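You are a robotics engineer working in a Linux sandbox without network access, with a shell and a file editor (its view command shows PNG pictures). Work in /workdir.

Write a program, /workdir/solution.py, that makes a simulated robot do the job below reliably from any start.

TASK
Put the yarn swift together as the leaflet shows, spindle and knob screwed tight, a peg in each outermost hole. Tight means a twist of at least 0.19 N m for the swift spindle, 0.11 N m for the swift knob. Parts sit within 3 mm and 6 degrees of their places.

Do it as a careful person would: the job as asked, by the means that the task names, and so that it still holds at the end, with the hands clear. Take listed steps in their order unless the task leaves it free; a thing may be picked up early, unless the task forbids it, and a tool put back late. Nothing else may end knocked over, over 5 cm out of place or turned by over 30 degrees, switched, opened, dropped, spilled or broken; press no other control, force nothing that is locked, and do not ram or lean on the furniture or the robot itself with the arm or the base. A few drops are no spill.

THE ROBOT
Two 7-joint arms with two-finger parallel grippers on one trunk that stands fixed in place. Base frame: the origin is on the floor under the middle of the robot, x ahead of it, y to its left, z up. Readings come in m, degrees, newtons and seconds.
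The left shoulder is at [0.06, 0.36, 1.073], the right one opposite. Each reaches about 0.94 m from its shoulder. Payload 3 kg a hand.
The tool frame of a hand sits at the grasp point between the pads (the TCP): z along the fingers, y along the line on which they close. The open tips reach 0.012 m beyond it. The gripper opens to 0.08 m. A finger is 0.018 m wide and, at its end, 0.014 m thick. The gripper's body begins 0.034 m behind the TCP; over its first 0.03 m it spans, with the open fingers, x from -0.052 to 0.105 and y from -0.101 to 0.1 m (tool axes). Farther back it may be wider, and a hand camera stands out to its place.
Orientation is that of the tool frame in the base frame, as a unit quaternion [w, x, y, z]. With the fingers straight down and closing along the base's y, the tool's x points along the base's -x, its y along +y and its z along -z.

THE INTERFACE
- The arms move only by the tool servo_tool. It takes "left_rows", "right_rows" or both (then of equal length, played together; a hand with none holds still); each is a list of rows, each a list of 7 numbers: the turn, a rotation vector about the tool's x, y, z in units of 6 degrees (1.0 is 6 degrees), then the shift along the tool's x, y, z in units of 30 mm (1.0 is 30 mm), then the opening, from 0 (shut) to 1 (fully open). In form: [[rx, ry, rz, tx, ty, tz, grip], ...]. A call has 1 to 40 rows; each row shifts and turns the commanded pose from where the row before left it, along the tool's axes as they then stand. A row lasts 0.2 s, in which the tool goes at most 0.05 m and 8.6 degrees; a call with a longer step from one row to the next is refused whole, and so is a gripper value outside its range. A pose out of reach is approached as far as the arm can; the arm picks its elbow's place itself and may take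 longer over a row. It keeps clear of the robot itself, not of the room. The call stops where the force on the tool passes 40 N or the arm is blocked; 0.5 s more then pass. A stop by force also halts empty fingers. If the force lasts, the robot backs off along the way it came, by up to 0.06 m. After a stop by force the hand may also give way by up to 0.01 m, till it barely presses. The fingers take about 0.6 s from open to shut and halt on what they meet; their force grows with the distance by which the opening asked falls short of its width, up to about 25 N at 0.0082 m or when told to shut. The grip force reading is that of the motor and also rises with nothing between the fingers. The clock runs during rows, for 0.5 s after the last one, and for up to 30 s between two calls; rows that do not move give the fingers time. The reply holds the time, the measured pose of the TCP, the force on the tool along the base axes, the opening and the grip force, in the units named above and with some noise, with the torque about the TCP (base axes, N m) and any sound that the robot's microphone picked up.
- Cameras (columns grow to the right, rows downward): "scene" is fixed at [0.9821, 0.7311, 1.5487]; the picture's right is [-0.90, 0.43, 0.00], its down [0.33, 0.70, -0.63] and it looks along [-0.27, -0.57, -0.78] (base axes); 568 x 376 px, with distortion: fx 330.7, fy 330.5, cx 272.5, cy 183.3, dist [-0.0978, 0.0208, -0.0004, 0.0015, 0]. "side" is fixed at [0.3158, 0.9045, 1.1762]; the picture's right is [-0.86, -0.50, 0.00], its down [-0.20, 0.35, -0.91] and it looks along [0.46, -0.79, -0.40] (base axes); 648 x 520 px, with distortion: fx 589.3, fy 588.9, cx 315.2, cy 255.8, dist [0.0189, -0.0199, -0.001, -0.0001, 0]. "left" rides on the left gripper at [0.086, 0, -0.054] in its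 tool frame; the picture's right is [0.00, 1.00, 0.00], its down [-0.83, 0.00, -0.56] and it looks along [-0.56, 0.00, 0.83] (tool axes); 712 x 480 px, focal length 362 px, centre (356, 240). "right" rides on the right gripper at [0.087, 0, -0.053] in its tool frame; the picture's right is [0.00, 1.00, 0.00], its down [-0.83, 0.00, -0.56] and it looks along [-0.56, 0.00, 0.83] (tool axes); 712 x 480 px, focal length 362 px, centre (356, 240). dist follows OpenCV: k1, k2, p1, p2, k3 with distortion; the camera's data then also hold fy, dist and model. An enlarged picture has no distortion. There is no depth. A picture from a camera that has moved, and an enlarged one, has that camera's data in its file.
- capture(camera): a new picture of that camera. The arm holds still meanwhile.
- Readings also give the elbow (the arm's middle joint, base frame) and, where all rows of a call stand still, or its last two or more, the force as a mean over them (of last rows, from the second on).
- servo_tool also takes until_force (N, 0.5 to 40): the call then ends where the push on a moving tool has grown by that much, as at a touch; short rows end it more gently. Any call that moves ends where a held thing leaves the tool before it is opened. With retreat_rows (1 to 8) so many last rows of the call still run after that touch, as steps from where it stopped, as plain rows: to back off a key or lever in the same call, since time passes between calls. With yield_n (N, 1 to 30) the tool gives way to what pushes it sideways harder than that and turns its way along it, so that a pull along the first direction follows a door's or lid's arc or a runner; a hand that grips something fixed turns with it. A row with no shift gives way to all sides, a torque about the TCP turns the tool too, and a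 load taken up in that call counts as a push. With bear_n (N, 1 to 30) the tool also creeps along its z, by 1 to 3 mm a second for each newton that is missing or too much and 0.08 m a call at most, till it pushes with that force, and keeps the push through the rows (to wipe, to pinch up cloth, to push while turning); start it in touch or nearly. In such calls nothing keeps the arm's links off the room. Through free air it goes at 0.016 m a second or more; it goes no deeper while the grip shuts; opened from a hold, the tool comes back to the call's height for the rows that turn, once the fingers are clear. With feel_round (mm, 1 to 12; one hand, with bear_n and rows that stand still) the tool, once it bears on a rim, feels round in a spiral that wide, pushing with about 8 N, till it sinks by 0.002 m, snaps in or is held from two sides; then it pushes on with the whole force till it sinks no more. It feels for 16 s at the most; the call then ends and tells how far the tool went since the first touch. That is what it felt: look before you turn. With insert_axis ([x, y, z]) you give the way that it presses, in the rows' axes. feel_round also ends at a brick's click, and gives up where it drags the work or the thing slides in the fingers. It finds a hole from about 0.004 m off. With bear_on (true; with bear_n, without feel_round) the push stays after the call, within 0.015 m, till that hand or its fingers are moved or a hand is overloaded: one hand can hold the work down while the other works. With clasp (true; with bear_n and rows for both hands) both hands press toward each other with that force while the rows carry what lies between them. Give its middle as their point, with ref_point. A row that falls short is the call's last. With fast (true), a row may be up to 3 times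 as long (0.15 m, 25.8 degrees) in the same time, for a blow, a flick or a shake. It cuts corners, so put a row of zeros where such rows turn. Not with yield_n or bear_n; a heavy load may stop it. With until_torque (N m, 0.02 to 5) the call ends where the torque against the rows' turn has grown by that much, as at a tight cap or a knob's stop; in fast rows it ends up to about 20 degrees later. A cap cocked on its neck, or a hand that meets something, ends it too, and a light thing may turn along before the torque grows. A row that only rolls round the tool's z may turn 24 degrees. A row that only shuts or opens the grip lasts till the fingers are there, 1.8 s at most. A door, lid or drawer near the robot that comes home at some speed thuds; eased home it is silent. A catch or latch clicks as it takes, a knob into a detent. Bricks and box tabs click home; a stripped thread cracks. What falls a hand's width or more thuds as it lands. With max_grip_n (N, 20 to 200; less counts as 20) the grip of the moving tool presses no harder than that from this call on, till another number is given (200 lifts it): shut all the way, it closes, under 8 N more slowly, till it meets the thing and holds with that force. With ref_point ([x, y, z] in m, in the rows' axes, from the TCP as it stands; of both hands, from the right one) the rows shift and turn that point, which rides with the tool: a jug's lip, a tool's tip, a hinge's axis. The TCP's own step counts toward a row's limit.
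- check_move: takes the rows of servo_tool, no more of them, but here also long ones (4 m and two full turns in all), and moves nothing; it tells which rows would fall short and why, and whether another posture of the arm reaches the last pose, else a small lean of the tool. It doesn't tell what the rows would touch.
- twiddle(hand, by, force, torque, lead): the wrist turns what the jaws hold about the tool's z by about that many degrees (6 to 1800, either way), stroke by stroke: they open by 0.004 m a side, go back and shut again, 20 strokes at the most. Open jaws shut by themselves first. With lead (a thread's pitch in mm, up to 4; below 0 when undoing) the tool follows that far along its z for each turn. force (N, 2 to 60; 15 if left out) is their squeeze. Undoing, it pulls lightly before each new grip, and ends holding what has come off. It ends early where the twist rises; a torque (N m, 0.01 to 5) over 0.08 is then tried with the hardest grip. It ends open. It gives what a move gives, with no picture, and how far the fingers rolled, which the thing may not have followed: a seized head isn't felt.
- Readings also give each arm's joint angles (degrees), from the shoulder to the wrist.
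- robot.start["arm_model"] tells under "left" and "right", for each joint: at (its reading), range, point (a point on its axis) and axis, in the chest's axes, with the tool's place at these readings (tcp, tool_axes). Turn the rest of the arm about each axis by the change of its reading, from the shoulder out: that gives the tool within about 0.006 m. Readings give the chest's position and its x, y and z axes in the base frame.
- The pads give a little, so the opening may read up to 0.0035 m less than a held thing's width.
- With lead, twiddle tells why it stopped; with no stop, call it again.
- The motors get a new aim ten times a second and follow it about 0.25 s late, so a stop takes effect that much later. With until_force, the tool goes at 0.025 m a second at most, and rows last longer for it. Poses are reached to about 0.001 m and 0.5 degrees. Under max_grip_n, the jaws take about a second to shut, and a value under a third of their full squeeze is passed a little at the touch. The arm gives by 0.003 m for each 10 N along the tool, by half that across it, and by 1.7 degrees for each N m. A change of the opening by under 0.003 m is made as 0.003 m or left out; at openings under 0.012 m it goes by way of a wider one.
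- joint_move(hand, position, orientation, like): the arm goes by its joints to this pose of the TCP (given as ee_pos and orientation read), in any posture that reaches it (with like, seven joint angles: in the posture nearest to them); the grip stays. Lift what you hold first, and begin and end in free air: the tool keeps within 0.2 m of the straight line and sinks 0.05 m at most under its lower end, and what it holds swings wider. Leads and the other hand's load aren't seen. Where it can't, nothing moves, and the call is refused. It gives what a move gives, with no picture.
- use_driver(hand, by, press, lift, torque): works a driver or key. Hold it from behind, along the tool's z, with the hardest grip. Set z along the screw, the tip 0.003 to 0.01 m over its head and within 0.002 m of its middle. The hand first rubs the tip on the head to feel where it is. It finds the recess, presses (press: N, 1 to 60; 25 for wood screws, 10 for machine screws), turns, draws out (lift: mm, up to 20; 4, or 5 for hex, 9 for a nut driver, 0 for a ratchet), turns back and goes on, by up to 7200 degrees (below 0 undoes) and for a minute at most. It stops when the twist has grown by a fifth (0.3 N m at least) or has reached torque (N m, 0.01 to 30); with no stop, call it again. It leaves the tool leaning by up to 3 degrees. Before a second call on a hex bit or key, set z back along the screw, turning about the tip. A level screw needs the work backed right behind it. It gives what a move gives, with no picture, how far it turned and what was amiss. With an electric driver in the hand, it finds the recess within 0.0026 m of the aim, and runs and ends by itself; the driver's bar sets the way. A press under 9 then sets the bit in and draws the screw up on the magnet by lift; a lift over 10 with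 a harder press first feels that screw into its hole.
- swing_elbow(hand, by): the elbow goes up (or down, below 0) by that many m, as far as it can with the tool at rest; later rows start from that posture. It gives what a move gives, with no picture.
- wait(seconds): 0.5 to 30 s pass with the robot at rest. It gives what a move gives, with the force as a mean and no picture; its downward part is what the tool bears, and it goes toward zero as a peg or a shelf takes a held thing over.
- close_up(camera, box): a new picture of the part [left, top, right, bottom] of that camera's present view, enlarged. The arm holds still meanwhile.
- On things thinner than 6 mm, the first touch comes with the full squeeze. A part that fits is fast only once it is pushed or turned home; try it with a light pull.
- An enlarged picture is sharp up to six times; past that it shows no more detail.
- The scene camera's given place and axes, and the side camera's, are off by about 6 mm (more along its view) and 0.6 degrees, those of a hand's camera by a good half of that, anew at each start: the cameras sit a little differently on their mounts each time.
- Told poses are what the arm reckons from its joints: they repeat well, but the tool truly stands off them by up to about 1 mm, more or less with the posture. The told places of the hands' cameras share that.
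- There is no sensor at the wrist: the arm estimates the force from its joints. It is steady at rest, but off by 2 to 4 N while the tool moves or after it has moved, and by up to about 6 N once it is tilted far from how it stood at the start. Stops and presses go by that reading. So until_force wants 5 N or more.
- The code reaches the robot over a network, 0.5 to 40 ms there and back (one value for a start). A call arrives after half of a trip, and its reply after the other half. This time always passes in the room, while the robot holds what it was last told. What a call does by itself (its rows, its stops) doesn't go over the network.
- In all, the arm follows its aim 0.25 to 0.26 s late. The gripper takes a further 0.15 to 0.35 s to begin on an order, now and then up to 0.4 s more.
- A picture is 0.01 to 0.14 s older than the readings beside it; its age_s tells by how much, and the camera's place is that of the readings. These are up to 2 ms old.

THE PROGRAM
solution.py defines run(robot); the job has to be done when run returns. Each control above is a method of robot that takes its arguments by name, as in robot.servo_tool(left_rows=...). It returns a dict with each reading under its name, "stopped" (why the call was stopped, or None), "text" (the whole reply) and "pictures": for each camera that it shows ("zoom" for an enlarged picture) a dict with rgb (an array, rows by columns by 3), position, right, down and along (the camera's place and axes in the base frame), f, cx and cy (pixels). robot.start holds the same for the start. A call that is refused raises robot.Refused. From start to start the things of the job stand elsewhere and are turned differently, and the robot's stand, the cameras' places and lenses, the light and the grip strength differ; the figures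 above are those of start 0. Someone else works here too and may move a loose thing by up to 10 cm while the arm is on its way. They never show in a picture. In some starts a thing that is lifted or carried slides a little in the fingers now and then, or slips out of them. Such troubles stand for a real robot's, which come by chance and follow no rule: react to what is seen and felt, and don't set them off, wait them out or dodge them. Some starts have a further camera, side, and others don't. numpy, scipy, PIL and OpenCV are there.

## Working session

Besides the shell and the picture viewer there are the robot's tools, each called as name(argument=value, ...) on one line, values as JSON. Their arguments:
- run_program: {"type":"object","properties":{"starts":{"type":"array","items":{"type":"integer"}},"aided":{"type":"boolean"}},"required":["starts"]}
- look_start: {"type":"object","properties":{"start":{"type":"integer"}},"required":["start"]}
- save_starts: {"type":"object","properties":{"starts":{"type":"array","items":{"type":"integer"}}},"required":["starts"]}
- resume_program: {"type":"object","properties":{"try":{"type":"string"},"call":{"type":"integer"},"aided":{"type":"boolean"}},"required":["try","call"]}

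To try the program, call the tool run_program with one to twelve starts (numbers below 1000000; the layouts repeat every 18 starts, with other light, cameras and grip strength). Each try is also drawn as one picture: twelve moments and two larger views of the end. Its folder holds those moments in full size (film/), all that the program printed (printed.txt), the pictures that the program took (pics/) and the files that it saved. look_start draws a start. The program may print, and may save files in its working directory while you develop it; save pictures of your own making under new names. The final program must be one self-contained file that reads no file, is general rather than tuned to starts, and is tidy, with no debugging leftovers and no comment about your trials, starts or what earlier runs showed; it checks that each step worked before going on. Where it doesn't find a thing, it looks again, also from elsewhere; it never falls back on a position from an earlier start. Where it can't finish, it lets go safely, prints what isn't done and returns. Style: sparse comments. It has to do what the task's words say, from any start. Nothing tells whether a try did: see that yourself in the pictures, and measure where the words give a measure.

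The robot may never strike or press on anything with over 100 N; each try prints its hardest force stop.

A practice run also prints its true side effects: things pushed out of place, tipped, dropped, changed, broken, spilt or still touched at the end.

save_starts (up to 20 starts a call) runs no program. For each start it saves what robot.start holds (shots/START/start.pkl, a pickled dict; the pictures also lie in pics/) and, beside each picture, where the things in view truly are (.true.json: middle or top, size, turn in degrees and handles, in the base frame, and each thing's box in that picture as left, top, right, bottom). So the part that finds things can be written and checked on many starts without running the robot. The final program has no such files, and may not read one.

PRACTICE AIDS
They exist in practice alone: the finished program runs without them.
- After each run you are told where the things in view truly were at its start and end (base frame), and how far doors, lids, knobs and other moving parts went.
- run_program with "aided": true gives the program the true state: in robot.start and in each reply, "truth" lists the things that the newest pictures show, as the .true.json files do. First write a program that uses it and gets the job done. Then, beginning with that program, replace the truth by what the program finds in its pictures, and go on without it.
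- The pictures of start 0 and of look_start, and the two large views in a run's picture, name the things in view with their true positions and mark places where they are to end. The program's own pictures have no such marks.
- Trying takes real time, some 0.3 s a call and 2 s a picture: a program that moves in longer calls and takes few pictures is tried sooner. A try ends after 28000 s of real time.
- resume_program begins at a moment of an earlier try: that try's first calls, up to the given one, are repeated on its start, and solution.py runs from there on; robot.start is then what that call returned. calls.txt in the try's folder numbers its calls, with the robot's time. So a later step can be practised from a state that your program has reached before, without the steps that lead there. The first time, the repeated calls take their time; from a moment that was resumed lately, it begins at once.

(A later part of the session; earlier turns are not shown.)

```bash
cd /workdir; cat dev/src/a_geom.py dev/src/b_see.py
```

```text
"""Assembles the table yarn swift: look, plan a grasp, place, check, and try again where needed."""
import itertools
from collections import Counter, namedtuple
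from contextlib import contextmanager, suppress

import cv2
import numpy as np
from scipy.spatial.transform import Rotation

MM = 0.001
X, Y, Z = np.eye(3)
SIGNS = np.array(list(itertools.product((-1, 1), repeat=3)))
TABLE, TOP = 0.72, 0.729  # heights of the table and of the board on it


class Trouble(Exception):
    """A step went wrong in a way that a new attempt may put right."""


# ---------------------------------------------------------------- poses

def pose(R=np.eye(3), p=(0, 0, 0)):
    T = np.eye(4)
    T[:3, :3], T[:3, 3] = R, p
    return T


def shift(x=0.0, y=0.0, z=0.0):
    return pose(p=(x, y, z))


def turn(axis, degrees):
    return pose(Rotation.from_rotvec(unit(axis) * np.radians(degrees)).as_matrix())


def twist(xi):
    return pose(Rotation.from_rotvec(xi[3:]).as_matrix(), xi[:3])


def about(point, T):
    return shift(*point) @ T @ shift(*-np.asarray(point))


def unit(v):
    v = np.asarray(v, float)
    return v / (np.linalg.norm(v, axis=-1, keepdims=True) + 1e-12)


def carry(T, points):
    return points @ T[:3, :3].T + T[:3, 3]


def heading(T):
    return np.degrees(np.arctan2(T[1, 0], T[0, 0]))


def lean(T):
    return np.degrees(np.arccos(np.clip(T[2, 2], -1, 1)))


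def wrap(degrees, period=360):
    return (degrees + period / 2) % period - period / 2


def swing(a, b):
    """The shortest rotation that takes direction a to direction b."""
    axis = np.cross(a, b)
    angle = np.degrees(np.arctan2(np.linalg.norm(axis), a @ b))
    return turn(axis if np.linalg.norm(axis) > 1e-9 else Y, angle)


def flat(x, y, z, degrees=0.0):
    return shift(x, y, z) @ turn(Z, degrees)


inv, norm = np.linalg.inv, np.linalg.norm
DOWN = turn(Y, 180)


# ---------------------------------------------------------------- shapes (given in mm)

def span(x0, x1, y0, y1, z0, z1):
    """A box as (pose of its middle, half sizes)."""
    lo, hi = np.array([x0, y0, z0]) * MM, np.array([x1, y1, z1]) * MM
    return shift(*(lo + hi) / 2), np.abs(hi - lo) / 2


def line(a, b):
    a, b = np.array(a) * MM, np.array(b) * MM
    n = max(2, int(norm(b - a) / MM))
    t = (np.arange(n)[:, None] + 0.5) / n
    return a + t * (b - a), np.tile((b - a) / n, (n, 1))


def circle(x, z, r, y=0):
    n = max(40, int(6.3 * r))
    a = np.arange(n) * 2 * np.pi / n
    c, s = np.cos(a), np.sin(a)
    return (np.column_stack([x + r * c, y + r * s, z + 0 * a]) * MM,
            np.column_stack([-s, c, 0 * a]) * (2 * np.pi * r * MM / n))


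def prism(outline, y0, y1):
    """The edges of an x-z outline drawn out along y."""
    edges = []
    for (xa, za), (xb, zb) in zip(outline, outline[1:] + outline[:1]):
        edges += [line((xa, y, za), (xb, y, zb)) for y in (y0, y1)]
        edges.append(line((xa, y0, za), (xa, y1, za)))
    return edges


class Shape:
    """Boxes and a turned profile, with the edges that a camera can see of them.

    The profile runs upward as (radius, height, sides); sunk lowers what hides, so that bevels stay in view."""

    def __init__(self, boxes=(), edges=(), profile=(), creases=True, sunk=0, rounding=0):
        self.profile, self.creases = np.array(profile, float).reshape(-1, 3) * [MM, MM, 1], creases
        self.sunk, self.rounding = sunk * MM, rounding * MM
        self.boxes, self.bulk = list(boxes), list(boxes)
        self.points, self.steps = (np.vstack([e[i] for e in edges] + [np.zeros((0, 3))]) for i in (0, 1))
        for (r0, z0, _), (r1, z1, _) in zip(profile, profile[1:]):
            r = max(r0, r1)
            if z1 - z0 > 2.5 and r > 11:
                T, half = span(-r, r, -0.42 * r, 0.42 * r, z0, z1)
                self.bulk += [(turn(Z, a) @ T, half) for a in (0, 45, 90, 135)]
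            elif z1 - z0 > 2.5:
                self.bulk.append(span(-r, r, -r, r, z0, z1))
        self.corners = np.vstack([carry(T, SIGNS * half) for T, half in self.bulk])
        if len(profile):
            a = np.arange(0, 2 * np.pi, np.pi / 6)
            self.corners = np.vstack([np.column_stack([r * np.cos(a), r * np.sin(a), z + 0 * a]) for r, z, _ in self.profile])

    def edges(self, eye):
        if len(self.profile) == 0:
            side = np.sign(self.points) * (np.abs(self.points) > self.corners.max(0) - 1e-6)
            side *= np.abs(side).sum(1, keepdims=True) == 2
            limb = unit(np.cross(self.steps, eye - self.points))
            facing = (limb * side).sum(1, keepdims=True)
            outward = np.where(np.abs(facing) > 1, limb * np.sign(facing), unit(side))
            return self.points + self.rounding * (outward - side), self.steps
        r, z, sides = self.profile.T[..., None]
        a = np.arange(48) * np.pi / 24
        r = r * np.cos(np.pi / sides) / np.cos((a + np.pi / sides) % (2 * np.pi / sides) - np.pi / sides)
        mesh = np.stack([r * np.cos(a), r * np.sin(a), z + 0 * a], -1)
        ahead = np.roll(mesh, -1, 1)
        normals = np.cross(ahead[:-1] - mesh[1:], ahead[1:] - mesh[:-1])
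        facing = (normals * (eye - mesh[:-1])).sum(-1) > 0
        rim = facing[:-1] | facing[1:] if self.creases else facing[:-1] ^ facing[1:]
        limb = (facing ^ np.roll(facing, 1, 1)) & (np.diff(z, axis=0) > 0)
        start, end = np.vstack([mesh[1:-1][rim], mesh[:-1][limb]]), np.vstack([ahead[1:-1][rim], mesh[1:][limb]])
        count = np.ceil(norm(end - start, axis=1) / (0.6 * MM)).astype(int)
        steps = np.repeat((end - start) / count[:, None], count, 0)
        place = np.arange(count.sum()) - np.repeat(np.cumsum(count) - count, count) + 0.5
        return np.vstack([self.points, np.repeat(start, count, 0) + steps * place[:, None]]), np.vstack([self.steps, steps])

    def hides(self, points, eye, skin):
        """Which of the points (in the shape's axes) it hides from the eye, when grown by skin."""
        ray = eye - points
        ray = np.where(np.abs(ray) < 1e-9, 1e-9, ray)
        hidden = np.zeros(len(points), bool)
        for T, half in self.boxes:
            half = half + skin - 0.3 * self.rounding
            lo, hi = T[:3, 3] - half, T[:3, 3] + half - self.sunk * Z
            a, b = (lo - points) / ray, (hi - points) / ray
            hidden |= np.maximum(np.minimum(a, b).max(1), 0) < np.minimum(np.maximum(a, b).min(1), 1)
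        square, cross = (ray[:, :2] ** 2).sum(1), (ray[:, :2] * points[:, :2]).sum(1)
        for (r0, z0, sides), (r1, z1, _) in zip(self.profile, self.profile[1:]):
            if z1 - z0 > 2 * MM:
                r = min(r0, r1) * np.cos(np.pi / sides) + skin
                room = cross ** 2 - square * ((points[:, :2] ** 2).sum(1) - r ** 2)
                root = np.sqrt(np.maximum(room, 0))
                a, b = (z0 - skin - points[:, 2]) / ray[:, 2], (z1 + skin - points[:, 2]) / ray[:, 2]
                enter = np.maximum(np.maximum((-cross - root) / square, np.minimum(a, b)), 0)
                hidden |= (room > 0) & (enter < np.minimum(np.minimum((root - cross) / square, np.maximum(a, b)), 1))
        return hidden


def bar(length, width, height, up, circles, sunk=0):
    """A bar with a halving notch in its middle, opening up (1) or down (-1)."""
    l, w, h, n, floor = length / 2, width / 2, up * height / 2, width / 2 + 0.4, -0.4 * up
    outline = [(-l, -h), (l, -h), (l, h), (n + 1.1, h), (n, floor), (-n, floor), (-n - 1.1, h), (-l, h)]
    boxes = [span(-l, l, -w, w, -h, floor), span(-l, -n - 1, -w, w, -h, h), span(n + 1, l, -w, w, -h, h)]
    return Shape(boxes, prism(outline, -w, w) + [circle(*c) for c in circles], sunk=sunk, rounding=0.9)


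def slab(length, width, z0, z1):
    l, w = length / 2, width / 2
    return Shape([span(-l, l, -w, w, z0, z1)], prism([(-l, z0), (l, z0), (l, z1), (-l, z1)], -w, w))


def turned(*points, faceted=(), **options):
    """A turned shape from (radius, height) pairs; those radii that are in faceted have twelve sides."""
    points = [(0, points[0][1]), *points, (0, points[-1][1])]
    return Shape(profile=[(r, z, 12 if r in faceted else 48) for r, z in points], **options)


PEG_HOLES = [(s * x, z, r) for s in (-1, 1) for x in (90, 125, 160) for z, r in ((9, 6.3), (8, 5.3))]
SHAPES = {
    'base': bar(260, 40, 22, 1, [(0, -0.4, 5.9), (0, -0.4, 3.1)]),
    'foot': bar(260, 40, 22, -1, [(0, 11, 4.1)]),
    'lower arm': bar(360, 32, 18, 1, PEG_HOLES + [(0, -0.4, 4.6)], 0.8),
    'upper arm': bar(360, 32, 18, -1, PEG_HOLES + [(0, 9, 4.6)], 0.8),
    'spindle': turned((2, -38.4), (3, -37.3), (3, -21.9), (13, -20.9), (13, -8.9), (3.95, -7.9), (3.95, 30.2), (3, 31.3),
                      (3, 36.75), (2, 38.3), faceted=(13,)),
    'ring': turned((18, -10), (18, 10), edges=[circle(0, z, 4.5) for z in (-10, 10)]),
    'knob': turned((10, -11), (15, -7), (15, 6), (10, 11), faceted=(10, 15)),
    'peg': turned((4, -45), (5, -44), (5, -31.7), (7, -31.7), (7, 29.1), (9.92, 35.2), (9.92, 40.2), (6.2, 45), creases=False),
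    'board': slab(390, 740, -9, 0),
    'rack': slab(300, 40, 0, 12),
    'pads': Shape([span(0, 0, 0, 0, 99, 99)], [line(np.multiply(a, (1, s, 1)), np.multiply(b, (1, s, 1))) for s in (-1, 1) for a, b in (
        ((8, 42, 10.15), (8, 52, 10.15)), ((8.8, 41, -5.5), (8.8, 48, -5.5)), ((-8.8, 41, -5.5), (-8.8, 46, -5.5)),
        ((-8.8, 40, -5), (-8.8, 40, 0)), ((8.8, 49.25, -5), (8.8, 49.25, 7)), ((8.8, 54.2, -5), (8.8, 54.2, 7)))]),
}


def along_bar(length, y, z):
    return np.array([(s * x, k * y, z) for s in (-1, 1) for k in (-1, 1) for x in range(30, length // 2, 10)]) * MM


COLOURS = {  # each kind's colour, and points that show it
    'base': ('walnut', along_bar(260, 10, 8)), 'foot': ('walnut', along_bar(260, 10, 8)),
    'lower arm': ('beech', along_bar(360, 10, 8)), 'upper arm': ('beech', along_bar(360, 10, 8)),
    'ring': ('walnut', circle(0, 5, 11)[0][::4]), 'knob': ('red', circle(0, 4, 7)[0][::4]),
    'spindle': ('brass', circle(0, -14.9, 9)[0][::4]), 'peg': ('teal', line((0, 0, -28), (0, 0, 42))[0][::4]),
}
BARS = ('base', 'foot', 'lower arm', 'upper arm')
TWINS = {'base': 'foot', 'foot': 'base', 'lower arm': 'upper arm', 'upper arm': 'lower arm'}
COLLAR = np.array([0, 0, -14.9]) * MM


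class Part:
    def __init__(self, kind, T=None):
        self.kind, self.shape, self.T = kind, SHAPES[kind], T
        self.lay = T  # where it last lay

    @property
    def p(self):
        return self.T[:3, 3]


def put(parts, poses):
    for part, T in zip(parts, poses):
        part.T = T


def fingers(opening):
    w, boxes = opening / MM / 2, []
    for s in (-1, 1):
        boxes += [span(-9, 9, s * w, s * (w + 14), -6, 12), span(-10, 10, s * w, s * (w + 20), -18, -6),
                  span(-10.5, 10.5, s * w, s * (w + 27), -34, -18)]
    return boxes


CAMERA = np.array([0.086, 0, -0.054])
PALM = [span(-19, 19, -102, 102, -46, -32), span(-22, 22, -103, 103, -66, -46), span(-28, 28, -103, 103, -105, -66),
        span(-54, -28, -20, 20, -90, -48), (shift(0.093, 0, -0.064) @ turn(Y, -34), np.full(3, 0.013)),
        (shift(0.058, 0, -0.082) @ turn(Y, -25), np.array([0.032, 0.007, 0.006])), span(-48, 48, -48, 48, -250, -100)]
SIGHT = [(shift(0.047, 0, -0.06) @ turn(Y, -38), np.array([0.008, 0.012, 0.05]))]  # from a hovering camera to the grasp


def placed(boxes, T):
    return [(T @ B, half) for B, half in boxes]


def bulk(parts):
    return [box for part in parts if part.T is not None for box in placed(part.shape.bulk, part.T)]


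# ---------------------------------------------------------------- fitting shapes to pictures

def camera_pose(picture):
    R = Rotation.from_matrix(np.column_stack([picture[k] for k in ('right', 'down', 'along')]))
    return pose(R.as_matrix(), picture['position'])


class View:
    def __init__(self, picture, arm):
        self.arm, self.opening = arm, arm.opening
        self.rgb = cv2.GaussianBlur(np.asarray(picture['rgb'], np.float32), (0, 0), 0.6)
        self.told = camera_pose(picture)
        self.tool = self.told @ inv(arm.mount)
        self.f, self.centre = picture['f'], np.array([picture['cx'], picture['cy']]) - 0.5
        self.size = np.array(self.rgb.shape[1::-1])
        self.fix, self.maps, self.tints = np.eye(4), None, None

    @property
    def T(self):
        return self.fix @ self.told @ self.arm.lens

    def project(self, points):
        q = carry(inv(self.T), points)
        return self.centre + self.f * q[..., :2] / np.maximum(q[..., 2:], 1e-3), q[..., 2]

    def slopes(self, points):
        """How the pixels of these points go with their places: n x 2 x 3."""
        q = carry(inv(self.T), points)
        R = self.T[:3, :3].T
        return (R[:2] - q[:, :2, None] / q[:, 2:, None] * R[2]) * (self.f / q[:, 2:, None])

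    def ground(self, pixels, z):
        ray = np.column_stack([(np.atleast_2d(pixels) - self.centre) / self.f, np.ones(len(np.atleast_2d(pixels)))])
        ray = ray @ self.T[:3, :3].T
        return self.T[:3, 3] + ray * ((z - self.T[2, 3]) / np.minimum(ray[:, 2:], -1e-3))

    def sample(self, image, pixels):
        pixels = pixels.astype(np.float32)
        if not pixels.size:
            return np.zeros(pixels.shape[:-1] + image.shape[2:], np.float32)
        return cv2.remap(image, pixels[..., 0], pixels[..., 1], cv2.INTER_LINEAR, borderMode=cv2.BORDER_REPLICATE)

    def open_to(self, points, parts, own=()):
        """Which points are in the picture and behind neither the hand nor any of the parts."""
        pixels, depth = self.project(points)
        seen = (depth > 0.02) & ((pixels > 3) & (pixels < self.size - 4)).all(1)
        covers = [(Shape(fingers(self.opening + MM)), self.fix @ self.tool, MM)] * all(p.kind != 'pads' for p in own)
        covers += [(p.shape, p.T, -0.2 * MM) for p in {*parts, *own} if p.T is not None]
        for shape, T, skin in covers:
            back, at = inv(T), np.flatnonzero(seen)
            seen[at] = ~shape.hides(carry(back, points[at]), carry(back, self.T[:3, 3]), skin)
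        return seen

    def edges(self, group, others):
        """Points about 3 px apart on the group's visible edges, and the edges' normals in the picture."""
        found = [p.shape.edges(carry(inv(p.T), self.T[:3, 3])) for p in group]
        points = np.vstack([carry(p.T, e[0]) for p, e in zip(group, found)])
        steps = np.vstack([e[1] @ p.T[:3, :3].T for p, e in zip(group, found)])
        along = self.project(points + steps)[0] - self.project(points)[0]
        keep = np.diff(np.cumsum(np.minimum(norm(along, axis=1) / 3, 1)) // 1, prepend=0) > 0
        keep[keep] = self.open_to(points[keep], others, group)
        return points[keep], unit(along[keep])[:, ::-1] * [1, -1]

    def free_of(self, parts):
        """A mask of the pixels that neither the fingers nor the parts cover."""
        mask = np.ones(self.size[::-1], np.uint8)
        for T, half in placed(fingers(self.opening), self.fix @ self.tool) + bulk(parts):
            pixels, depth = self.project(carry(T, SIGNS * (half + 2 * MM)))
            if depth.min() > 0.01:
                cv2.fillConvexPoly(mask, cv2.convexHull(pixels.astype(np.int32)), 0)
        return mask

    def tint(self, name):
        """Which pixels have this colour, judged against the colour of the board."""
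        if self.tints is None:
            log = np.log((cv2.GaussianBlur(self.rgb, (0, 0), 0.8) + 6) / (self.arm.white + 6))
            light, warm, yellow = log.mean(2), log[..., 0] - log[..., 1], log[..., 1] - log[..., 2]
            red, brass = (warm - 0.6 * yellow > 0.42) & (warm > 0.33), (yellow - warm > 0.42) & (warm > -0.1)
            walnut = ((warm - 0.75 * yellow > 0.075) & (light < -0.17) | (light < -1) & (warm > 0)) & ~red & ~brass
            beech = (warm + 0.12 * light > 0.045) & (light > -0.8) & ~walnut & ~red & ~brass
            self.tints = {'red': red, 'brass': brass, 'walnut': walnut, 'beech': beech, 'teal': warm < -0.5}
        return self.tints[name].astype(np.float32)

    def edge_maps(self):
        """How much each pixel looks like a sharp edge, for eight directions."""
        if self.maps is None:
            gx, gy = (cv2.Sobel(self.rgb, cv2.CV_32F, *d, scale=1 / 8) for d in ((1, 0), (0, 1)))
            light = cv2.GaussianBlur(self.rgb.mean(2), (0, 0), 3) + 25
            self.maps = []
            for a in np.arange(8) * np.pi / 8:
                g = contrast(gx * np.float32(np.cos(a)) + gy * np.float32(np.sin(a))) / light
                g = g * g / (g * g + 0.035 ** 2)
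                self.maps.append(cv2.GaussianBlur(g, (0, 0), 0.8) - cv2.GaussianBlur(g, (0, 0), 5) * 0.7)
            self.maps = np.array(self.maps)
        return self.maps

    def offsets(self, points, normals, reach):
        """For each point, how far along its normal the picture's edge lies, and how clear that is."""
        s = np.arange(-reach - 2, reach + 2.01, 0.5)
        line_ = self.project(points)[0][:, None] + s[:, None] * normals[:, None]
        side = (normals[:, ::-1] * [1, -1])[:, None]
        colour = sum(self.sample(self.rgb, line_ + k * side) for k in (-1.2, 0, 1.2)) / 3
        g = contrast(colour[:, 4:] - colour[:, :-4]) / 2
        s, rows = s[2:-2], np.arange(len(points))
        g /= colour.mean((1, 2))[:, None] + 25
        peak = (g[:, 1:-1] >= g[:, :-2]) & (g[:, 1:-1] > g[:, 2:])
        clear = g[:, 1:-1] / (g[:, 1:-1] + 0.04)
        i = np.argmax(peak * clear * np.exp(-(s[1:-1] / reach) ** 2), axis=1)
        a, b, c = g[rows, i], g[rows, i + 1], g[rows, i + 2]
        offset = s[i + 1] + 0.25 * np.clip((a - c) / np.minimum(a - 2 * b + c, -1e-9), -2, 2)
        return offset, peak[rows, i] * b ** 2 / (b ** 2 + 0.025 ** 2)


def contrast(change):
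    """Size of a change of colour; a change of hue counts for more than one of brightness."""
    grey = change.mean(-1)
    return np.sqrt(grey ** 2 + 3 * ((change - grey[..., None]) ** 2).mean(-1))


class Body:
    """Parts that move as one in a fit, free by sigma (mm and degrees) along and about a frame's axes."""

    def __init__(self, parts, sigma, frame=None):
        self.parts = parts
        self.frame = shift(*parts[0].p) if frame is None else frame
        self.sigma = np.r_[np.array(sigma[:3]) * MM, np.radians(sigma[3:])] + 1e-7
        self.first, self.xi = [p.T for p in parts], np.zeros(6)

    def move(self, step):
        self.xi = self.xi + step
        for part, T in zip(self.parts, self.first):
            part.T = self.frame @ twist(self.xi) @ inv(self.frame) @ T

    def levers(self, points):
        return levers(self.frame @ shift(*self.xi[:3]), points)


def levers(frame, points):
    """How points go with a small shift and turn in the frame's axes: n x 3 x 6."""
    axes = frame[:3, :3].T
    turns = np.cross(axes[None], (points - frame[:3, 3])[:, None])
    return np.concatenate([np.broadcast_to(axes, turns.shape), turns], 1).transpose(0, 2, 1)


def search(body, views, others, reach):
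    """Tries shifts and turns up to reach (mm and degrees) and keeps the one that fits the edges best."""
    reach = np.r_[np.array(reach[:3]) * MM, np.radians(reach[3:])]
    sets = []
    for view in views:
        points, normals = view.edges(body.parts, others)
        pick = slice(None, None, 1 + len(points) // 350)
        points, normals = points[pick], normals[pick]
        if len(points):
            bins = np.round(np.arctan2(normals[:, 1], normals[:, 0]) * 8 / np.pi).astype(int) % 8
            sets.append((view, view.project(points)[0], view.slopes(points) @ body.levers(points), bins))
    if not sets:
        return 0.0
    rate = np.sqrt(np.mean(np.vstack([(s[2] ** 2).sum(1) for s in sets]), axis=0))
    pitch = 1.6
    while np.prod(2 * np.ceil(reach * rate / pitch) + 1) > 30000:
        pitch *= 1.1
    grid = [np.linspace(-r, r, 2 * int(np.ceil(r * k / pitch)) + 1) for r, k in zip(reach, rate)]
    trials = np.stack(np.meshgrid(*grid, indexing='ij'), -1).reshape(-1, 6).astype(np.float32)
    score = np.zeros(len(trials))
    for view, pixels, slope, bins in sets:
        maps = view.edge_maps()
        for i in range(0, len(trials), 3000):
            u, v = (np.clip(trials[i:i + 3000] @ slope[:, k].T.astype(np.float32) + (pixels[:, k] + 0.5).astype(np.float32),
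                            0, view.size[k] - 1).astype(np.int32) for k in (0, 1))
            score[i:i + 3000] += maps[bins, v, u].sum(1)
    score *= 1 - 0.04 * ((trials / (reach + 1e-9)) ** 2).sum(1)
    body.move(trials[np.argmax(score)])
    return score.max() / (10 + sum(len(s[1]) for s in sets))


def fit(body, views, others, reaches=(4, 3, 2)):
    """Settles the body on the edges in the views. Returns its edge points and how well each found an edge."""
    prior = body.sigma ** -2.0
    for reach in reaches:
        found = []
        for view in views:
            points, normals = view.edges(body.parts, others)
            if len(points):
                slope = (normals[:, None] @ view.slopes(points) @ body.levers(points))[:, 0]
                found.append((points, slope, *view.offsets(points, normals, reach)))
        if not found:
            return np.zeros((0, 3)), np.zeros(0)
        points, J, gaps, clear = (np.concatenate(column) for column in zip(*found))
        step = np.zeros(6)
        for scale in np.geomspace(reach, reach / 3.5, 6):
            weight = clear / (1 + ((gaps - J @ step) / scale) ** 2) ** 2 / 4
            step = np.linalg.solve((J.T * weight) @ J + np.diag(prior), J.T @ (weight * gaps) - prior * body.xi)
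        body.move(step)
    return points, clear * (np.abs(gaps - J @ step) < 1.3)


def refine(body, views, others):
    """Fits the body to the whole picture and then to its enlargements as well."""
    found = fit(body, views[:1], others)
    return fit(body, views, others, (6, 4, 3)) if len(views) > 1 else found


def best_fit(parts, views, others, sigma, *reaches):
    """Fits the parts where they are, and again after a search within each reach, which must do clearly better."""
    origin, best = [part.T for part in parts], (-1.0,)
    for k, reach in enumerate([None, *reaches]):
        if k < 2 or best[0] < 0.8:
            put(parts, origin)
            if reach:
                search(Body(parts, (9,) * 6), views[:1], others, reach)
            hits = refine(Body(parts, sigma), views, others)[1]
            if share(hits, 40) > best[0] + 0.04:
                best = share(hits, 40), [part.T for part in parts], hits
                origin = best[1] if reach else origin
    put(parts, best[1])
    return best[2]


def share(hits, fewest=12):
    return hits.sum() / max(len(hits), fewest)


def agreement(part, points, hits):
    """How well a part's edges were found. A bar must match crosswise too, or it could lie anywhere along its line."""
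    if part.kind not in BARS:
        return share(hits)
    crosswise = np.abs(carry(inv(part.T), points)[:, 1]) < part.shape.corners[:, 1].max() - 2 * MM
    return min(share(hits, 40), share(hits[crosswise]) + 0.2)


def colour_share(part, views, others):
    name, core = COLOURS[part.kind]
    points, hits = carry(part.T, core), [np.zeros(0)]
    for view in views:
        seen = points[view.open_to(points, [p for p in others if p is not part])]
        if len(seen):
            hits.append(view.sample(view.tint(name), view.project(seen)[0][None])[0])
    return share(np.concatenate(hits), 2)
```

```bash
cd /workdir; cat dev/src/b_see2.py dev/src/c_arm.py dev/src/d_plan.py
```

```text
# ---------------------------------------------------------------- finding things

def top_map(views, image_of, middle, z, half, cell):
    """The mean of the views' images as seen from above on the plane z (rows go along y)."""
    ticks = np.arange(-half, half, cell)
    points = np.stack(np.broadcast_arrays(middle[0] + ticks, middle[1] + ticks[:, None], z), -1)
    total = weight = 0
    for view in views:
        image, mask = image_of(view)
        pixels, depth = view.project(points)
        valid = view.sample(mask, pixels) * (depth > 0) * ((pixels > 0) & (pixels < view.size - 1)).all(-1)
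        total, weight = total + valid * view.sample(image, pixels), weight + valid
    return (total / np.maximum(weight, 1)).astype(np.float32)


def rectangles(image, middle, cell, size, rim, headings, count):
    """The places and headings where a rectangle stands out most from its rim."""
    n, inner = len(image), [2 * int(s / cell / 2) + 1 for s in size]
    outer, peaks = [k + 2 * round(rim / cell) for k in inner], []
    for angle in headings:
        M = cv2.getRotationMatrix2D((n / 2, n / 2), float(angle), 1)
        turned_ = cv2.warpAffine(image, M, (n, n))
        inside, whole = (cv2.boxFilter(turned_, -1, tuple(k), normalize=False, borderType=cv2.BORDER_CONSTANT)
                         for k in (inner, outer))
        score = inside / np.prod(inner) - 0.7 * (whole - inside) / (np.prod(outer) - np.prod(inner))
        for _ in range(count):
            _, best, _, (u, v) = cv2.minMaxLoc(score)
            peaks.append((best, middle[:2] + (cv2.invertAffineTransform(M) @ [u, v, 1] - n / 2) * cell, angle))
            cv2.rectangle(score, (u - inner[0] // 2, v - inner[1] // 2), (u + inner[0] // 2, v + inner[1] // 2), -9, -1)
    kept = []
    for best, p, angle in sorted(peaks, key=lambda peak: -peak[0]):
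        beside = [np.abs(carry(inv(flat(*q, 0, a)), np.r_[p, 0]))[:2] > np.array(size) * 0.7 for _, q, a in kept]
        if all(d.any() or abs(wrap(angle - k[2], 180)) > 30 for d, k in zip(beside, kept)) and len(kept) < count:
            kept.append((best, p, angle))
    return kept


def find_board(views):
    def warmth(view):
        log = np.log(view.rgb + 6)
        bright = view.rgb[..., 1] > 0.6 * np.percentile(view.rgb[..., 1], 85)
        warm = log[..., 0] - log[..., 1]
        return np.clip(warm - np.percentile(warm[bright], 75) + 0.15, -0.12, 0.12) * bright, view.free_of([])
    middle = np.array([0.75, 0.1])
    image = top_map(views, warmth, middle, TOP, 0.7, 4 * MM)
    _, p, angle = rectangles(image, middle, 4 * MM, (0.39, 0.74), 0.02, np.arange(-20, 20.1, 1), 1)[0]
    return flat(*p, TOP, angle)


def anchor(view, parts, others):
    """Corrects the view's camera so that the parts, taken as one, fit its picture."""
    body = Body(parts, (8, 8, 8, 0.5, 0.5, 1), shift(*view.ground(view.centre, TOP)[0]))
    search(body, [view], others, (14, 14, 12, 0, 0, 0))
    score = share(fit(body, [view], others, (8, 6, 4, 3, 2))[1])
    view.fix = body.frame @ inv(twist(body.xi)) @ inv(body.frame) @ view.fix
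    body.move(-body.xi)
    return score


def calibrate(view):
    """Finds how the camera sits on its mount from the open finger pads, and returns how well they fit."""
    pads = Part('pads', view.tool)
    body = Body([pads], (5, 5, 5, 0.3, 0.3, 0.3), view.tool)
    search(body, [view], [], (11, 11, 13, 0, 0, 0))
    score = share(fit(body, [view], [], (4, 3, 2, 2))[1])
    if score > 0.7:
        view.arm.lens = inv(view.told) @ view.tool @ inv(pads.T) @ view.T
    return score


def pivot(part):
    """A frame at the part's thick place: upright, with x along it if it lies."""
    axis = part.T[:3, 0 if part.kind in BARS else 2]
    return flat(*carry(part.T, COLLAR * (part.kind == 'spindle')), np.degrees(np.arctan2(axis[1], axis[0])))


def rest_height(kind, R):
    return TOP - (SHAPES[kind].corners @ R[2, :3]).min()


def locate(part, views, others, reach=6):
    """Refits a loose part within reach (mm) of where it is thought to be, and returns how well it fits."""
    facets = 15 * (part.kind in ('knob', 'spindle'))
    if part.kind in BARS:
        search(Body([part], (9,) * 6, pivot(part)), views, others, (reach, reach, 0, 0, 0, reach / 2))
        level = lean(part.T) < 1 and part.p[2] < TOP + 0.014
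        sigma = (3, 3, 0.7, 0.1, 0.1, 2) if level else (3, 3, 1.5, 2, 1, 2)
        return agreement(part, *fit(Body([part], sigma, pivot(part)), views, others))
    lying = 45 < lean(part.T) < 135
    search(Body([part], (9,) * 6, pivot(part)), views, others, (reach, reach, 0, 0, reach * lying, 1.5 * reach * lying))
    if facets:
        search(Body([part], (9,) * 6, part.T), views, others, (0, 0, 0, 0, 0, facets))
    steady = 2 if part.kind == 'peg' else 8
    score = share(fit(Body([part], (3, 3, 2, 9, 9, 9) if lying else (3, 3, 2, steady, steady, facets), pivot(part)), views, others)[1])
    if lean(part.T) < 7 and part.kind in ('ring', 'knob'):
        part.T = flat(*part.p, heading(part.T))
        score = share(fit(Body([part], (2, 2, 1, 0.1, 0.1, facets)), views, others)[1])
    return score


def relocate(part, views, others):
    """Like locate; a bar that fits less than well is also tried further along its line."""
    start = part.T
    best = locate(part, views, others), part.T
    for slide in np.arange(-0.1, 0.101, 0.01) if part.kind in BARS and 0.2 < best[0] < 0.82 else ():
        part.T = start @ shift(slide)
        best = max(best, (locate(part, views, others) - 0.05, part.T), key=lambda b: b[0])
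    part.T = best[1]
    return best[0]


def recognise(part, views, others, reach):
    """Like locate, but the colour has to be right as well."""
    return locate(part, views, others, reach) * min(1, colour_share(part, views, others) / 0.4)


def overhang(board, points):
    return norm(np.maximum(np.abs(carry(inv(board.T), points)[..., :2]) - (0.195, 0.37), 0), axis=-1)


def patches(kind, views, others, board, size, headings, count, level=0.0):
    """Places on and round the board where the kind's colour fills a rectangle of this size."""
    ticks, colour = np.arange(-0.55, 0.55, 2.5 * MM), COLOURS[kind][0]
    near = overhang(board, board.p + np.stack(np.broadcast_arrays(ticks, ticks[:, None], 0), -1))
    covers = [p for p in others if not level or p.kind not in COLOURS or COLOURS[p.kind][0] == colour]
    image = top_map(views, lambda v: (v.tint(colour), v.free_of(covers)), board.p, TOP + 0.013 + level, 0.55, 2.5 * MM)
    image *= np.clip(1 - near / 0.2, 0, 1)
    return [(p, a) for strength, p, a in rectangles(image, board.p, 2.5 * MM, size, 0.015, headings, count) if strength > 0.12]


LEVELS = (0, 0.005, 0.012, 0.022, 0.036, 0.054, 0.072)  # by how much other parts may prop a part up


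def tips(level, half):
    """The tilts of a long part that is propped up: none, or with one of its ends down."""
    tip = np.degrees(np.arcsin(min(level / half, 0.6)))
    return (0, tip, -tip) if level else (0,)


def find_bar(kind, views, others, board, seats, level):
    """Scores and poses for a bar: on a seat, or where its colour is and its notch shows the right way up."""
    size = np.ptp(SHAPES[kind].corners, axis=0)
    for trial in [Part(kind, seat) for seat in seats]:
        yield recognise(trial, views, others, 8), trial.T
    spots = patches(kind, views, others, board, size[:2], np.arange(0, 180, 2), 4, level)
    for (p, angle), tip in itertools.product(spots, tips(level, size[0] / 2)):
        trials = [Part(k, flat(*p, TOP + size[2] / 2 + level, angle) @ turn(Y, tip)) for k in (kind, TWINS[kind])]
        if level:
            search(Body(trials[:1], (9,) * 6, trials[0].T), views, others, (0, 18, 9, 0, 3, 4))
            fit(Body(trials[:1], (1, 5, 5, 8, 4, 4), trials[0].T), views, others, (6, 4, 3))
        search(Body(trials[:1], (9,) * 6, trials[0].T), views, others, (45, 2, 0, 0, 0, 0) if level else (45, 18, 0, 0, 0, 2))
        score, detail = recognise(trials[0], views, others, 4) - 2 * overhang(board, trials[0].p), []
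        trials[1].T = trials[0].T
        for trial in trials:
            points, hits = fit(Body([trial], (0.1,) * 6), views, others, (2,))
            detail.append(share(hits[norm(points - trial.p, axis=1) < 0.8 * size[1]], 30))
        if detail[0] > detail[1]:
            yield score, trials[0].T


def stances(kind, level):
    """The ways in which a small part may rest, as rotations."""
    def around(tilts, step):
        return [turn(Z, a) @ turn(Y, tilt) for tilt in tilts for a in range(0, 360, step)]
    if kind in ('spindle', 'peg'):
        return around([(87 if kind == 'peg' else 102) + tip for tip in tips(level, 0.042)], 15)
    return [np.eye(4)] + around([28], 45) + (around([90], 20)[:9] if kind == 'ring' else around([90], 30) + [turn(X, 180)])


def find_small(kind, views, others, board, sockets, level):
    """Scores and poses for a small part: at a patch of its colour, or standing in one of the sockets."""
    guesses, side, poses = list(sockets), {'spindle': 0.018, 'peg': 0.014}.get(kind, 0.03), stances(kind, level)
    for spot, _ in patches(kind, views, others, board, (side, side), [0], 4, level):
        floor = TABLE if overhang(board, np.r_[spot, TOP]) > 0.01 else TOP
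        heights = [rest_height(kind, poses[0] if level else R) - 0.004 * (0 < lean(R) < 45) + floor - TOP + level for R in poses]
        trials = [Part(kind, flat(*(spot - carry(R, COLOURS[kind][1].mean(0))[:2]), z) @ R) for R, z in zip(poses, heights)]
        reach = (30 if kind == 'peg' else 9, 9, 6 * bool(level), 0, 0, 0)
        scores = [search(Body([t], (9,) * 6, pivot(t)), views, others, reach) for t in trials]
        guesses += [trials[k].T for k in {0, *np.argsort(scores)[-3:]}]
    for trial in [Part(kind, T) for T in guesses]:
        score = recognise(trial, views, others, 4) - 0.5 * overhang(board, trial.p)
        yield score + 0.06 * (lean(trial.T) < 1 and score > 0.5), trial.T


# ---------------------------------------------------------------- the arms

class Arm:
    def __init__(self, robot, side):
        self.robot, self.side = robot, side
        self.load = self.held = self.grasp = self.taken = None
        self.lens, self.white = np.eye(4), np.ones(3)
        self.shunned = []  # tool poses with which the present step has failed
        start, model = robot.start, robot.start['arm_model'][side]
        chest = pose(np.array(start['chest axes']).T, start['chest position'])
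        self.at, self.limits = np.radians(model['at']), np.radians(model['range'])
        self.pivots, self.axes = carry(chest, np.array(model['point'])), unit(np.array(model['axis']) @ chest[:3, :3].T)
        self.tcp = chest @ pose(np.array(model['tool_axes']).T, model['tcp'])
        self.sign = 1 if side == 'left' else -1
        self.rest = flat(0.47, self.sign * 0.44, TOP + 0.3) @ DOWN
        self.read(start)
        self.mount = inv(self.T) @ camera_pose(start['pictures'][side])
        self.grip = min(1.0, self.opening / 0.08)

    def read(self, reply):
        w, x, y, z = reply[self.side + '_orientation']
        self.T = pose(Rotation.from_quat([x, y, z, w]).as_matrix(), reply[self.side + '_ee_pos'])
        self.opening, self.torque = reply[self.side + '_grip_width'], reply[self.side + '_moment'][2]
        if self.load:
            part, self.load.T = self.load, self.T @ self.held
            if self.opening < self.grasp.width - 4.5 * MM:
                part.T, self.load = part.lay, None
                raise Trouble(f'the {part.kind} slipped out of the fingers')
        return reply

    def mid_roll(self, T):
        """The roll about the vertical in the middle of the wrist's travel, at this place (degrees)."""
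        out = T[:3, 3] - 0.2 * T[:3, 2] - self.pivots[0]
        return np.degrees(self.sign * self.limits[6].mean() + np.arctan2(out[1], out[0]))

    def angles(self, T):
        """Roll about the vertical, within the wrist's travel, and the lean of the fingers (degrees)."""
        tilt, middle = swing(-Z, T[:3, 2]), self.mid_roll(T)
        roll = middle + wrap(heading(inv(tilt) @ T @ DOWN) - middle)
        return np.r_[roll, Rotation.from_matrix(tilt[:3, :3]).as_rotvec(degrees=True)[:2]]

    def strain(self, poses):
        """How hard each tool pose is on the arm: 0 when easy, infinite when out of reach."""
        poses = np.asarray(poses).reshape(-1, 4, 4)
        n, strain = len(poses), np.full(len(poses), np.inf)
        out = poses[:, :3, 3] - 0.21 * poses[:, :3, 2] - self.pivots[0]
        near = norm(out, axis=1) < 0.81
        if not near.any():
            return strain
        poses, out, n = poses[near], out[near], near.sum()
        azimuth = np.arctan2(out[:, 1], out[:, 0])
        x = poses[:, :3, 0] - (poses[:, 2, 0] / (poses[:, 2, 2] - 1.001))[:, None] * (poses[:, :3, 2] - Z)
        middle = self.limits[6].mean()
        easy = np.tile(np.radians([0.0, 30, 0, 100, 0, 50, 0]), (n, 1))
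        easy[:, 0] = -self.sign * azimuth
        easy[:, 6] = middle + wrap(self.sign * (np.arctan2(-x[:, 1], -x[:, 0]) - azimuth) - middle, 2 * np.pi)
        lo, hi = self.limits[:, 0] + np.radians([5, 5, 5, 24, 5, 7, 5]), self.limits[:, 1] - np.radians(5)
        q = np.clip(easy, lo, hi)
        skews = np.cross(np.eye(3), self.axes[:, None])
        for i in range(22):
            R, t, J = np.tile(np.eye(3), (n, 1, 1)), np.zeros((n, 3)), np.zeros((n, 6, 7))
            for j, (K, pivot, axis) in enumerate(zip(skews, self.pivots, self.axes)):
                J[:, :3, j], J[:, 3:, j] = R @ pivot + t, R @ axis
                a = (q[:, j] - self.at[j])[:, None, None]
                R = R @ (np.eye(3) + np.sin(a) * K + (1 - np.cos(a)) * (K @ K))
                t = J[:, :3, j] - R @ pivot
            p = R @ self.tcp[:3, 3] + t
            J[:, :3] = np.cross(J[:, 3:], p[:, :, None] - J[:, :3], axis=1)
            J[:, 3:] *= 0.25
            miss = Rotation.from_matrix(poses[:, :3, :3] @ (R @ self.tcp[:3, :3]).transpose(0, 2, 1)).as_rotvec()
            miss = np.hstack([poses[:, :3, 3] - p, 0.25 * miss])
            pull = 0.2 * (easy - q) * [1, 1, 1, 0, 1, 1, 0] * (i < 14)
            free = miss[..., None] - J @ pull[..., None]
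            step = (J.transpose(0, 2, 1) @ np.linalg.solve(J @ J.transpose(0, 2, 1) + 3e-4 * np.eye(6), free))[..., 0]
            q = np.clip(q + np.clip(step + pull, -0.4, 0.4), lo, hi)
        slack = np.degrees(np.minimum(q - lo, hi - q))
        cost = 3 * (np.maximum(0, 1 - slack / [20, 20, 20, 30, 20, 20, 15]) ** 2 + np.maximum(0, 1 - slack / 4) ** 2).sum(1)
        strain[near] = np.where(norm(miss, axis=1) < MM, cost, np.inf)
        return strain

    def path(self, a, b, stride=0.04, degrees=8.0):
        """Poses from a to b on a straight line, rolling the way that the wrist can."""
        first, last = self.angles(a), self.angles(b)
        if Rotation.from_matrix((inv(a) @ b)[:3, :3]).magnitude() < 0.4:
            last[0] = first[0] + wrap(last[0] - first[0])
        change = last - first
        n = int(max(1, np.ceil(norm(b[:3, 3] - a[:3, 3]) / stride), np.ceil((abs(change[0]) + norm(change[1:])) / degrees)))
        poses = []
        for t in np.arange(1, n + 1) / n:
            roll, *tilt = first + t * change
            place = a[:3, 3] + t * (b[:3, 3] - a[:3, 3])
            poses.append(twist(np.r_[place, np.radians(tilt), 0]) @ turn(Z, roll) @ DOWN)
        return poses

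    def row(self, step=np.eye(4)):
        rotation = Rotation.from_matrix(step[:3, :3]).as_rotvec(degrees=True)
        return [float(v) for v in (*rotation / 6, *step[:3, 3] / 0.03, self.grip)]

    def play(self, rows, **options):
        """Plays the rows and returns why they stopped, if they did."""
        for i in range(0, len(rows), 40):
            stopped = self.read(self.robot.servo_tool(**{self.side + '_rows': rows[i:i + 40]}, **options))['stopped']
            if stopped:
                return stopped
        return None

    def follow(self, poses, rest=0, **options):
        steps = [inv(a) @ b for a, b in zip([self.T] + poses, poses)]
        return self.play([self.row(step) for step in steps] + [self.row()] * rest, **options)

    def go(self, goal, stride=0.04, degrees=8.0, rest=0, **options):
        return self.follow(self.path(self.T, goal, stride, degrees), rest, **options)

    def off(self, goal):
        """Distance to a pose, with a degree counted as a millimetre."""
        return max(norm(goal[:3, 3] - self.T[:3, 3]),
                   np.degrees(Rotation.from_matrix((inv(goal) @ self.T)[:3, :3]).magnitude()) * MM)

    def settle(self, goal, within=0.6 * MM):
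        for _ in range(3):
            if self.off(goal) < within or self.go(goal, 0.02, rest=1):
                break

    def rise(self, height):
        return self.go(shift(z=height) @ self.T, 0.015)

    def roll(self, degrees):
        n = int(abs(degrees) / 20) + 1
        self.play([self.row(turn(Z, -degrees / n))] * n)

    def jaws(self, opening):
        self.grip = float(np.clip(opening / 0.08, 0, 1))
        self.play([self.row()] * 2)

    def clamp(self, width):
        self.jaws(0)
        if not -3.5 * MM < self.opening - width < 1.5 * MM:
            raise Trouble('the fingers did not close on the part')

    def release(self, opening):
        self.load = None
        self.jaws(opening)

    def look(self, *details):
        """A picture, followed by an enlargement for each set of points."""
        self.play([self.row()])
        views = [View(self.robot.capture(camera=self.side)['pictures'][self.side], self)]
        for points in details:
            pixels, size = views[0].project(points)[0], views[0].size
            lo, hi = np.clip(pixels.min(0) - 20, 0, size), np.clip(pixels.max(0) + 20, 0, size)
            half = size * np.clip(((hi - lo) / size).max(), 0.25, 0.6) / 2
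            middle = np.clip((lo + hi) / 2, half, size - half)
            box = [int(v) for v in (*middle - half, *middle + half)]
            views.append(View(self.robot.close_up(camera=self.side, box=box)['pictures']['zoom'], self))
        return views


# ---------------------------------------------------------------- choosing grips

LIFT = 0.055  # how high the hand hovers


def gaps(poses, boxes, obstacles, far=0.03):
    """For each pose, the least room between boxes that ride on it and the obstacles (up to far)."""
    (A, a), (B, b) = ([np.array(column) for column in zip(*group)] for group in (boxes, obstacles))
    room, back = np.full(len(poses), far), inv(B)
    for first in range(0, len(poses), 200):
        A_ = poses[first:first + 200, None] @ A
        t = np.tensordot(A_[..., 3], back[:, :3], (2, 2))
        n, i, j = np.nonzero(norm(np.maximum(np.abs(t) - b, 0), axis=-1) < far + norm(a, axis=1)[:, None])
        R = (back[j, :3, :3] @ A_[n, i, :3, :3]).transpose(0, 2, 1)
        crossed = unit(np.cross(np.eye(3)[:, None, None], R)).transpose(1, 0, 2, 3).reshape(-1, 9, 3)
        axes = np.concatenate([np.broadcast_to(np.eye(3), R.shape), R, crossed], 1)
        clear = np.abs(axes @ t[n, i, j, :, None]) - np.abs(axes) @ b[j, :, None]
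        clear -= np.abs(axes @ R.transpose(0, 2, 1)) @ a[i, :, None]
        np.minimum.at(room, first + n, clear.max((1, 2)))
    return room


def lowest(poses, boxes):
    corners = np.vstack([carry(T, SIGNS * half) for T, half in boxes])
    return (poses[:, 2, :3] @ corners.T).min(1) + poses[:, 2, 3]


def apart(poses, T):
    """About how far each pose is turned from T, in radians."""
    return np.sqrt(np.abs(3 - (poses[:, :3, :3] * T[:3, :3]).sum((1, 2))))


class Grip:
    """The tool's pose in a part's axes: at x and z (mm), tilted about the closing line and drawn back."""

    def __init__(self, width, x, z, tilt, back=0, gape=12, roll=0):
        self.width, self.open, self.tilt = width * MM, (width + gape) * MM, tilt
        self.T = shift(x * MM, 0, z * MM) @ turn(Y, tilt) @ DOWN @ shift(z=-back * MM) @ turn(Z, roll)
        self.cost = (x / 55) ** 2 + back / 4 + (tilt / 40) ** 2 * (abs(tilt) < 80) + (12 - gape) / 2

    def blindness(self):
        """What it costs that the camera sees the middle of a bar at a low angle, or not at all."""
        (x, _, z), eye = inv(self.T)[:3, 3] - CAMERA, carry(self.T, CAMERA)
        elevation = np.degrees(np.arctan2(eye[2] - 0.01, abs(eye[0])))
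        shown = 8 < np.degrees(np.arctan2(-x, z + 0.015)) < 60 and elevation > 20
        return (max(0, 50 - elevation) / 12) ** 2 if shown else np.inf


def bar_grips(kind, width):
    grips = [Grip(width, s * x, 5.5, tilt, back) for s in (-1, 1) for x in (36, 50, 70, 90, 110)
             for tilt in (-34, -25, -12, 0, 12, 25, 34) for back in (0, 2)]
    room = gaps(np.array([grip.T for grip in grips]), PALM, SHAPES[kind].bulk)
    return [grip for grip, r in zip(grips, room) if r > 3 * MM]


TILTS = (0, -12, 12, -25, 25, -45, 45)
SHAFT, COLLAR_GRIP = Grip(8, 0, 13, 0), Grip(26, 0, -5.3, 38, 2)
GRIPS = {
    **{kind: bar_grips(kind, width) for kind, width in zip(BARS, (40, 40, 32, 32))},
    'ring': [Grip(36, 0, z, tilt, 1) for tilt in TILTS for z in (6, 2)],
    'knob': [Grip(29.7, 0, 3.5, tilt, back) for tilt in TILTS[:5] for back in (1, 4)]
    + [Grip(29.7, s * 3.5, 5.5 * np.sign(90 - tilt), s * tilt, 4.5) for s in (-1, 1) for tilt in (35, 55, 90, 125, 145)],
    'peg': [Grip(14, 0, 20, tilt) for tilt in TILTS[:5]]
    + [Grip(14, 0, z, s * tilt, back, gape) for s in (-1, 1)
       for z, tilt, back in ((14, 54, 10), (-8, 54, 11), (14, 72, 7.5), (14, 90, 7), (-15, 90, 7), (14, 105, 7.5), (14, 120, 10))
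       for gape in (12, 7)],
    'spindle': [SHAFT] + [Grip(26, 0, -14.9, s * tilt, 2, gape) for s in (-1, 1) for tilt in (80, 102, 112, 125)
                          for gape in (12, 7)]
    + [Grip(8, 0, z, s * 102, back, 7) for s in (-1, 1) for z, back in ((4, 4.5), (12, 6), (20, 8))]
    + [Grip(13.3, 0, -14.9, 90, 17, 8, roll) for roll in (-90, 90)],
}


def alike(kind, T):
    """The poses that are the same to the part as this one."""
    if kind in BARS:
        return np.array([T, T @ turn(Z, 180)])
    if kind == 'peg hole':  # with the camera looking across the arm, an error in depth only turns the rotor
        return np.array([T @ turn(Z, s * a) for s in (-1, 1) for a in (70, 90, 110)])
    axis, frames = T[:3, 2], []
    for up in (axis, -axis)[:1 + (kind == 'ring')]:
        tilt = np.degrees(np.arccos(np.clip(up[2], -1, 1)))
        upright = flat(*T[:3, 3], np.degrees(np.arctan2(up[1], up[0]))) @ turn(Y, tilt) if tilt > 7 else shift(*T[:3, 3])
        frames += [upright @ turn(Z, a) for a in range(0, 360, 15)]
    return np.array(frames)


Move = namedtuple('Move', 'cost arm grip pick place seat')
```

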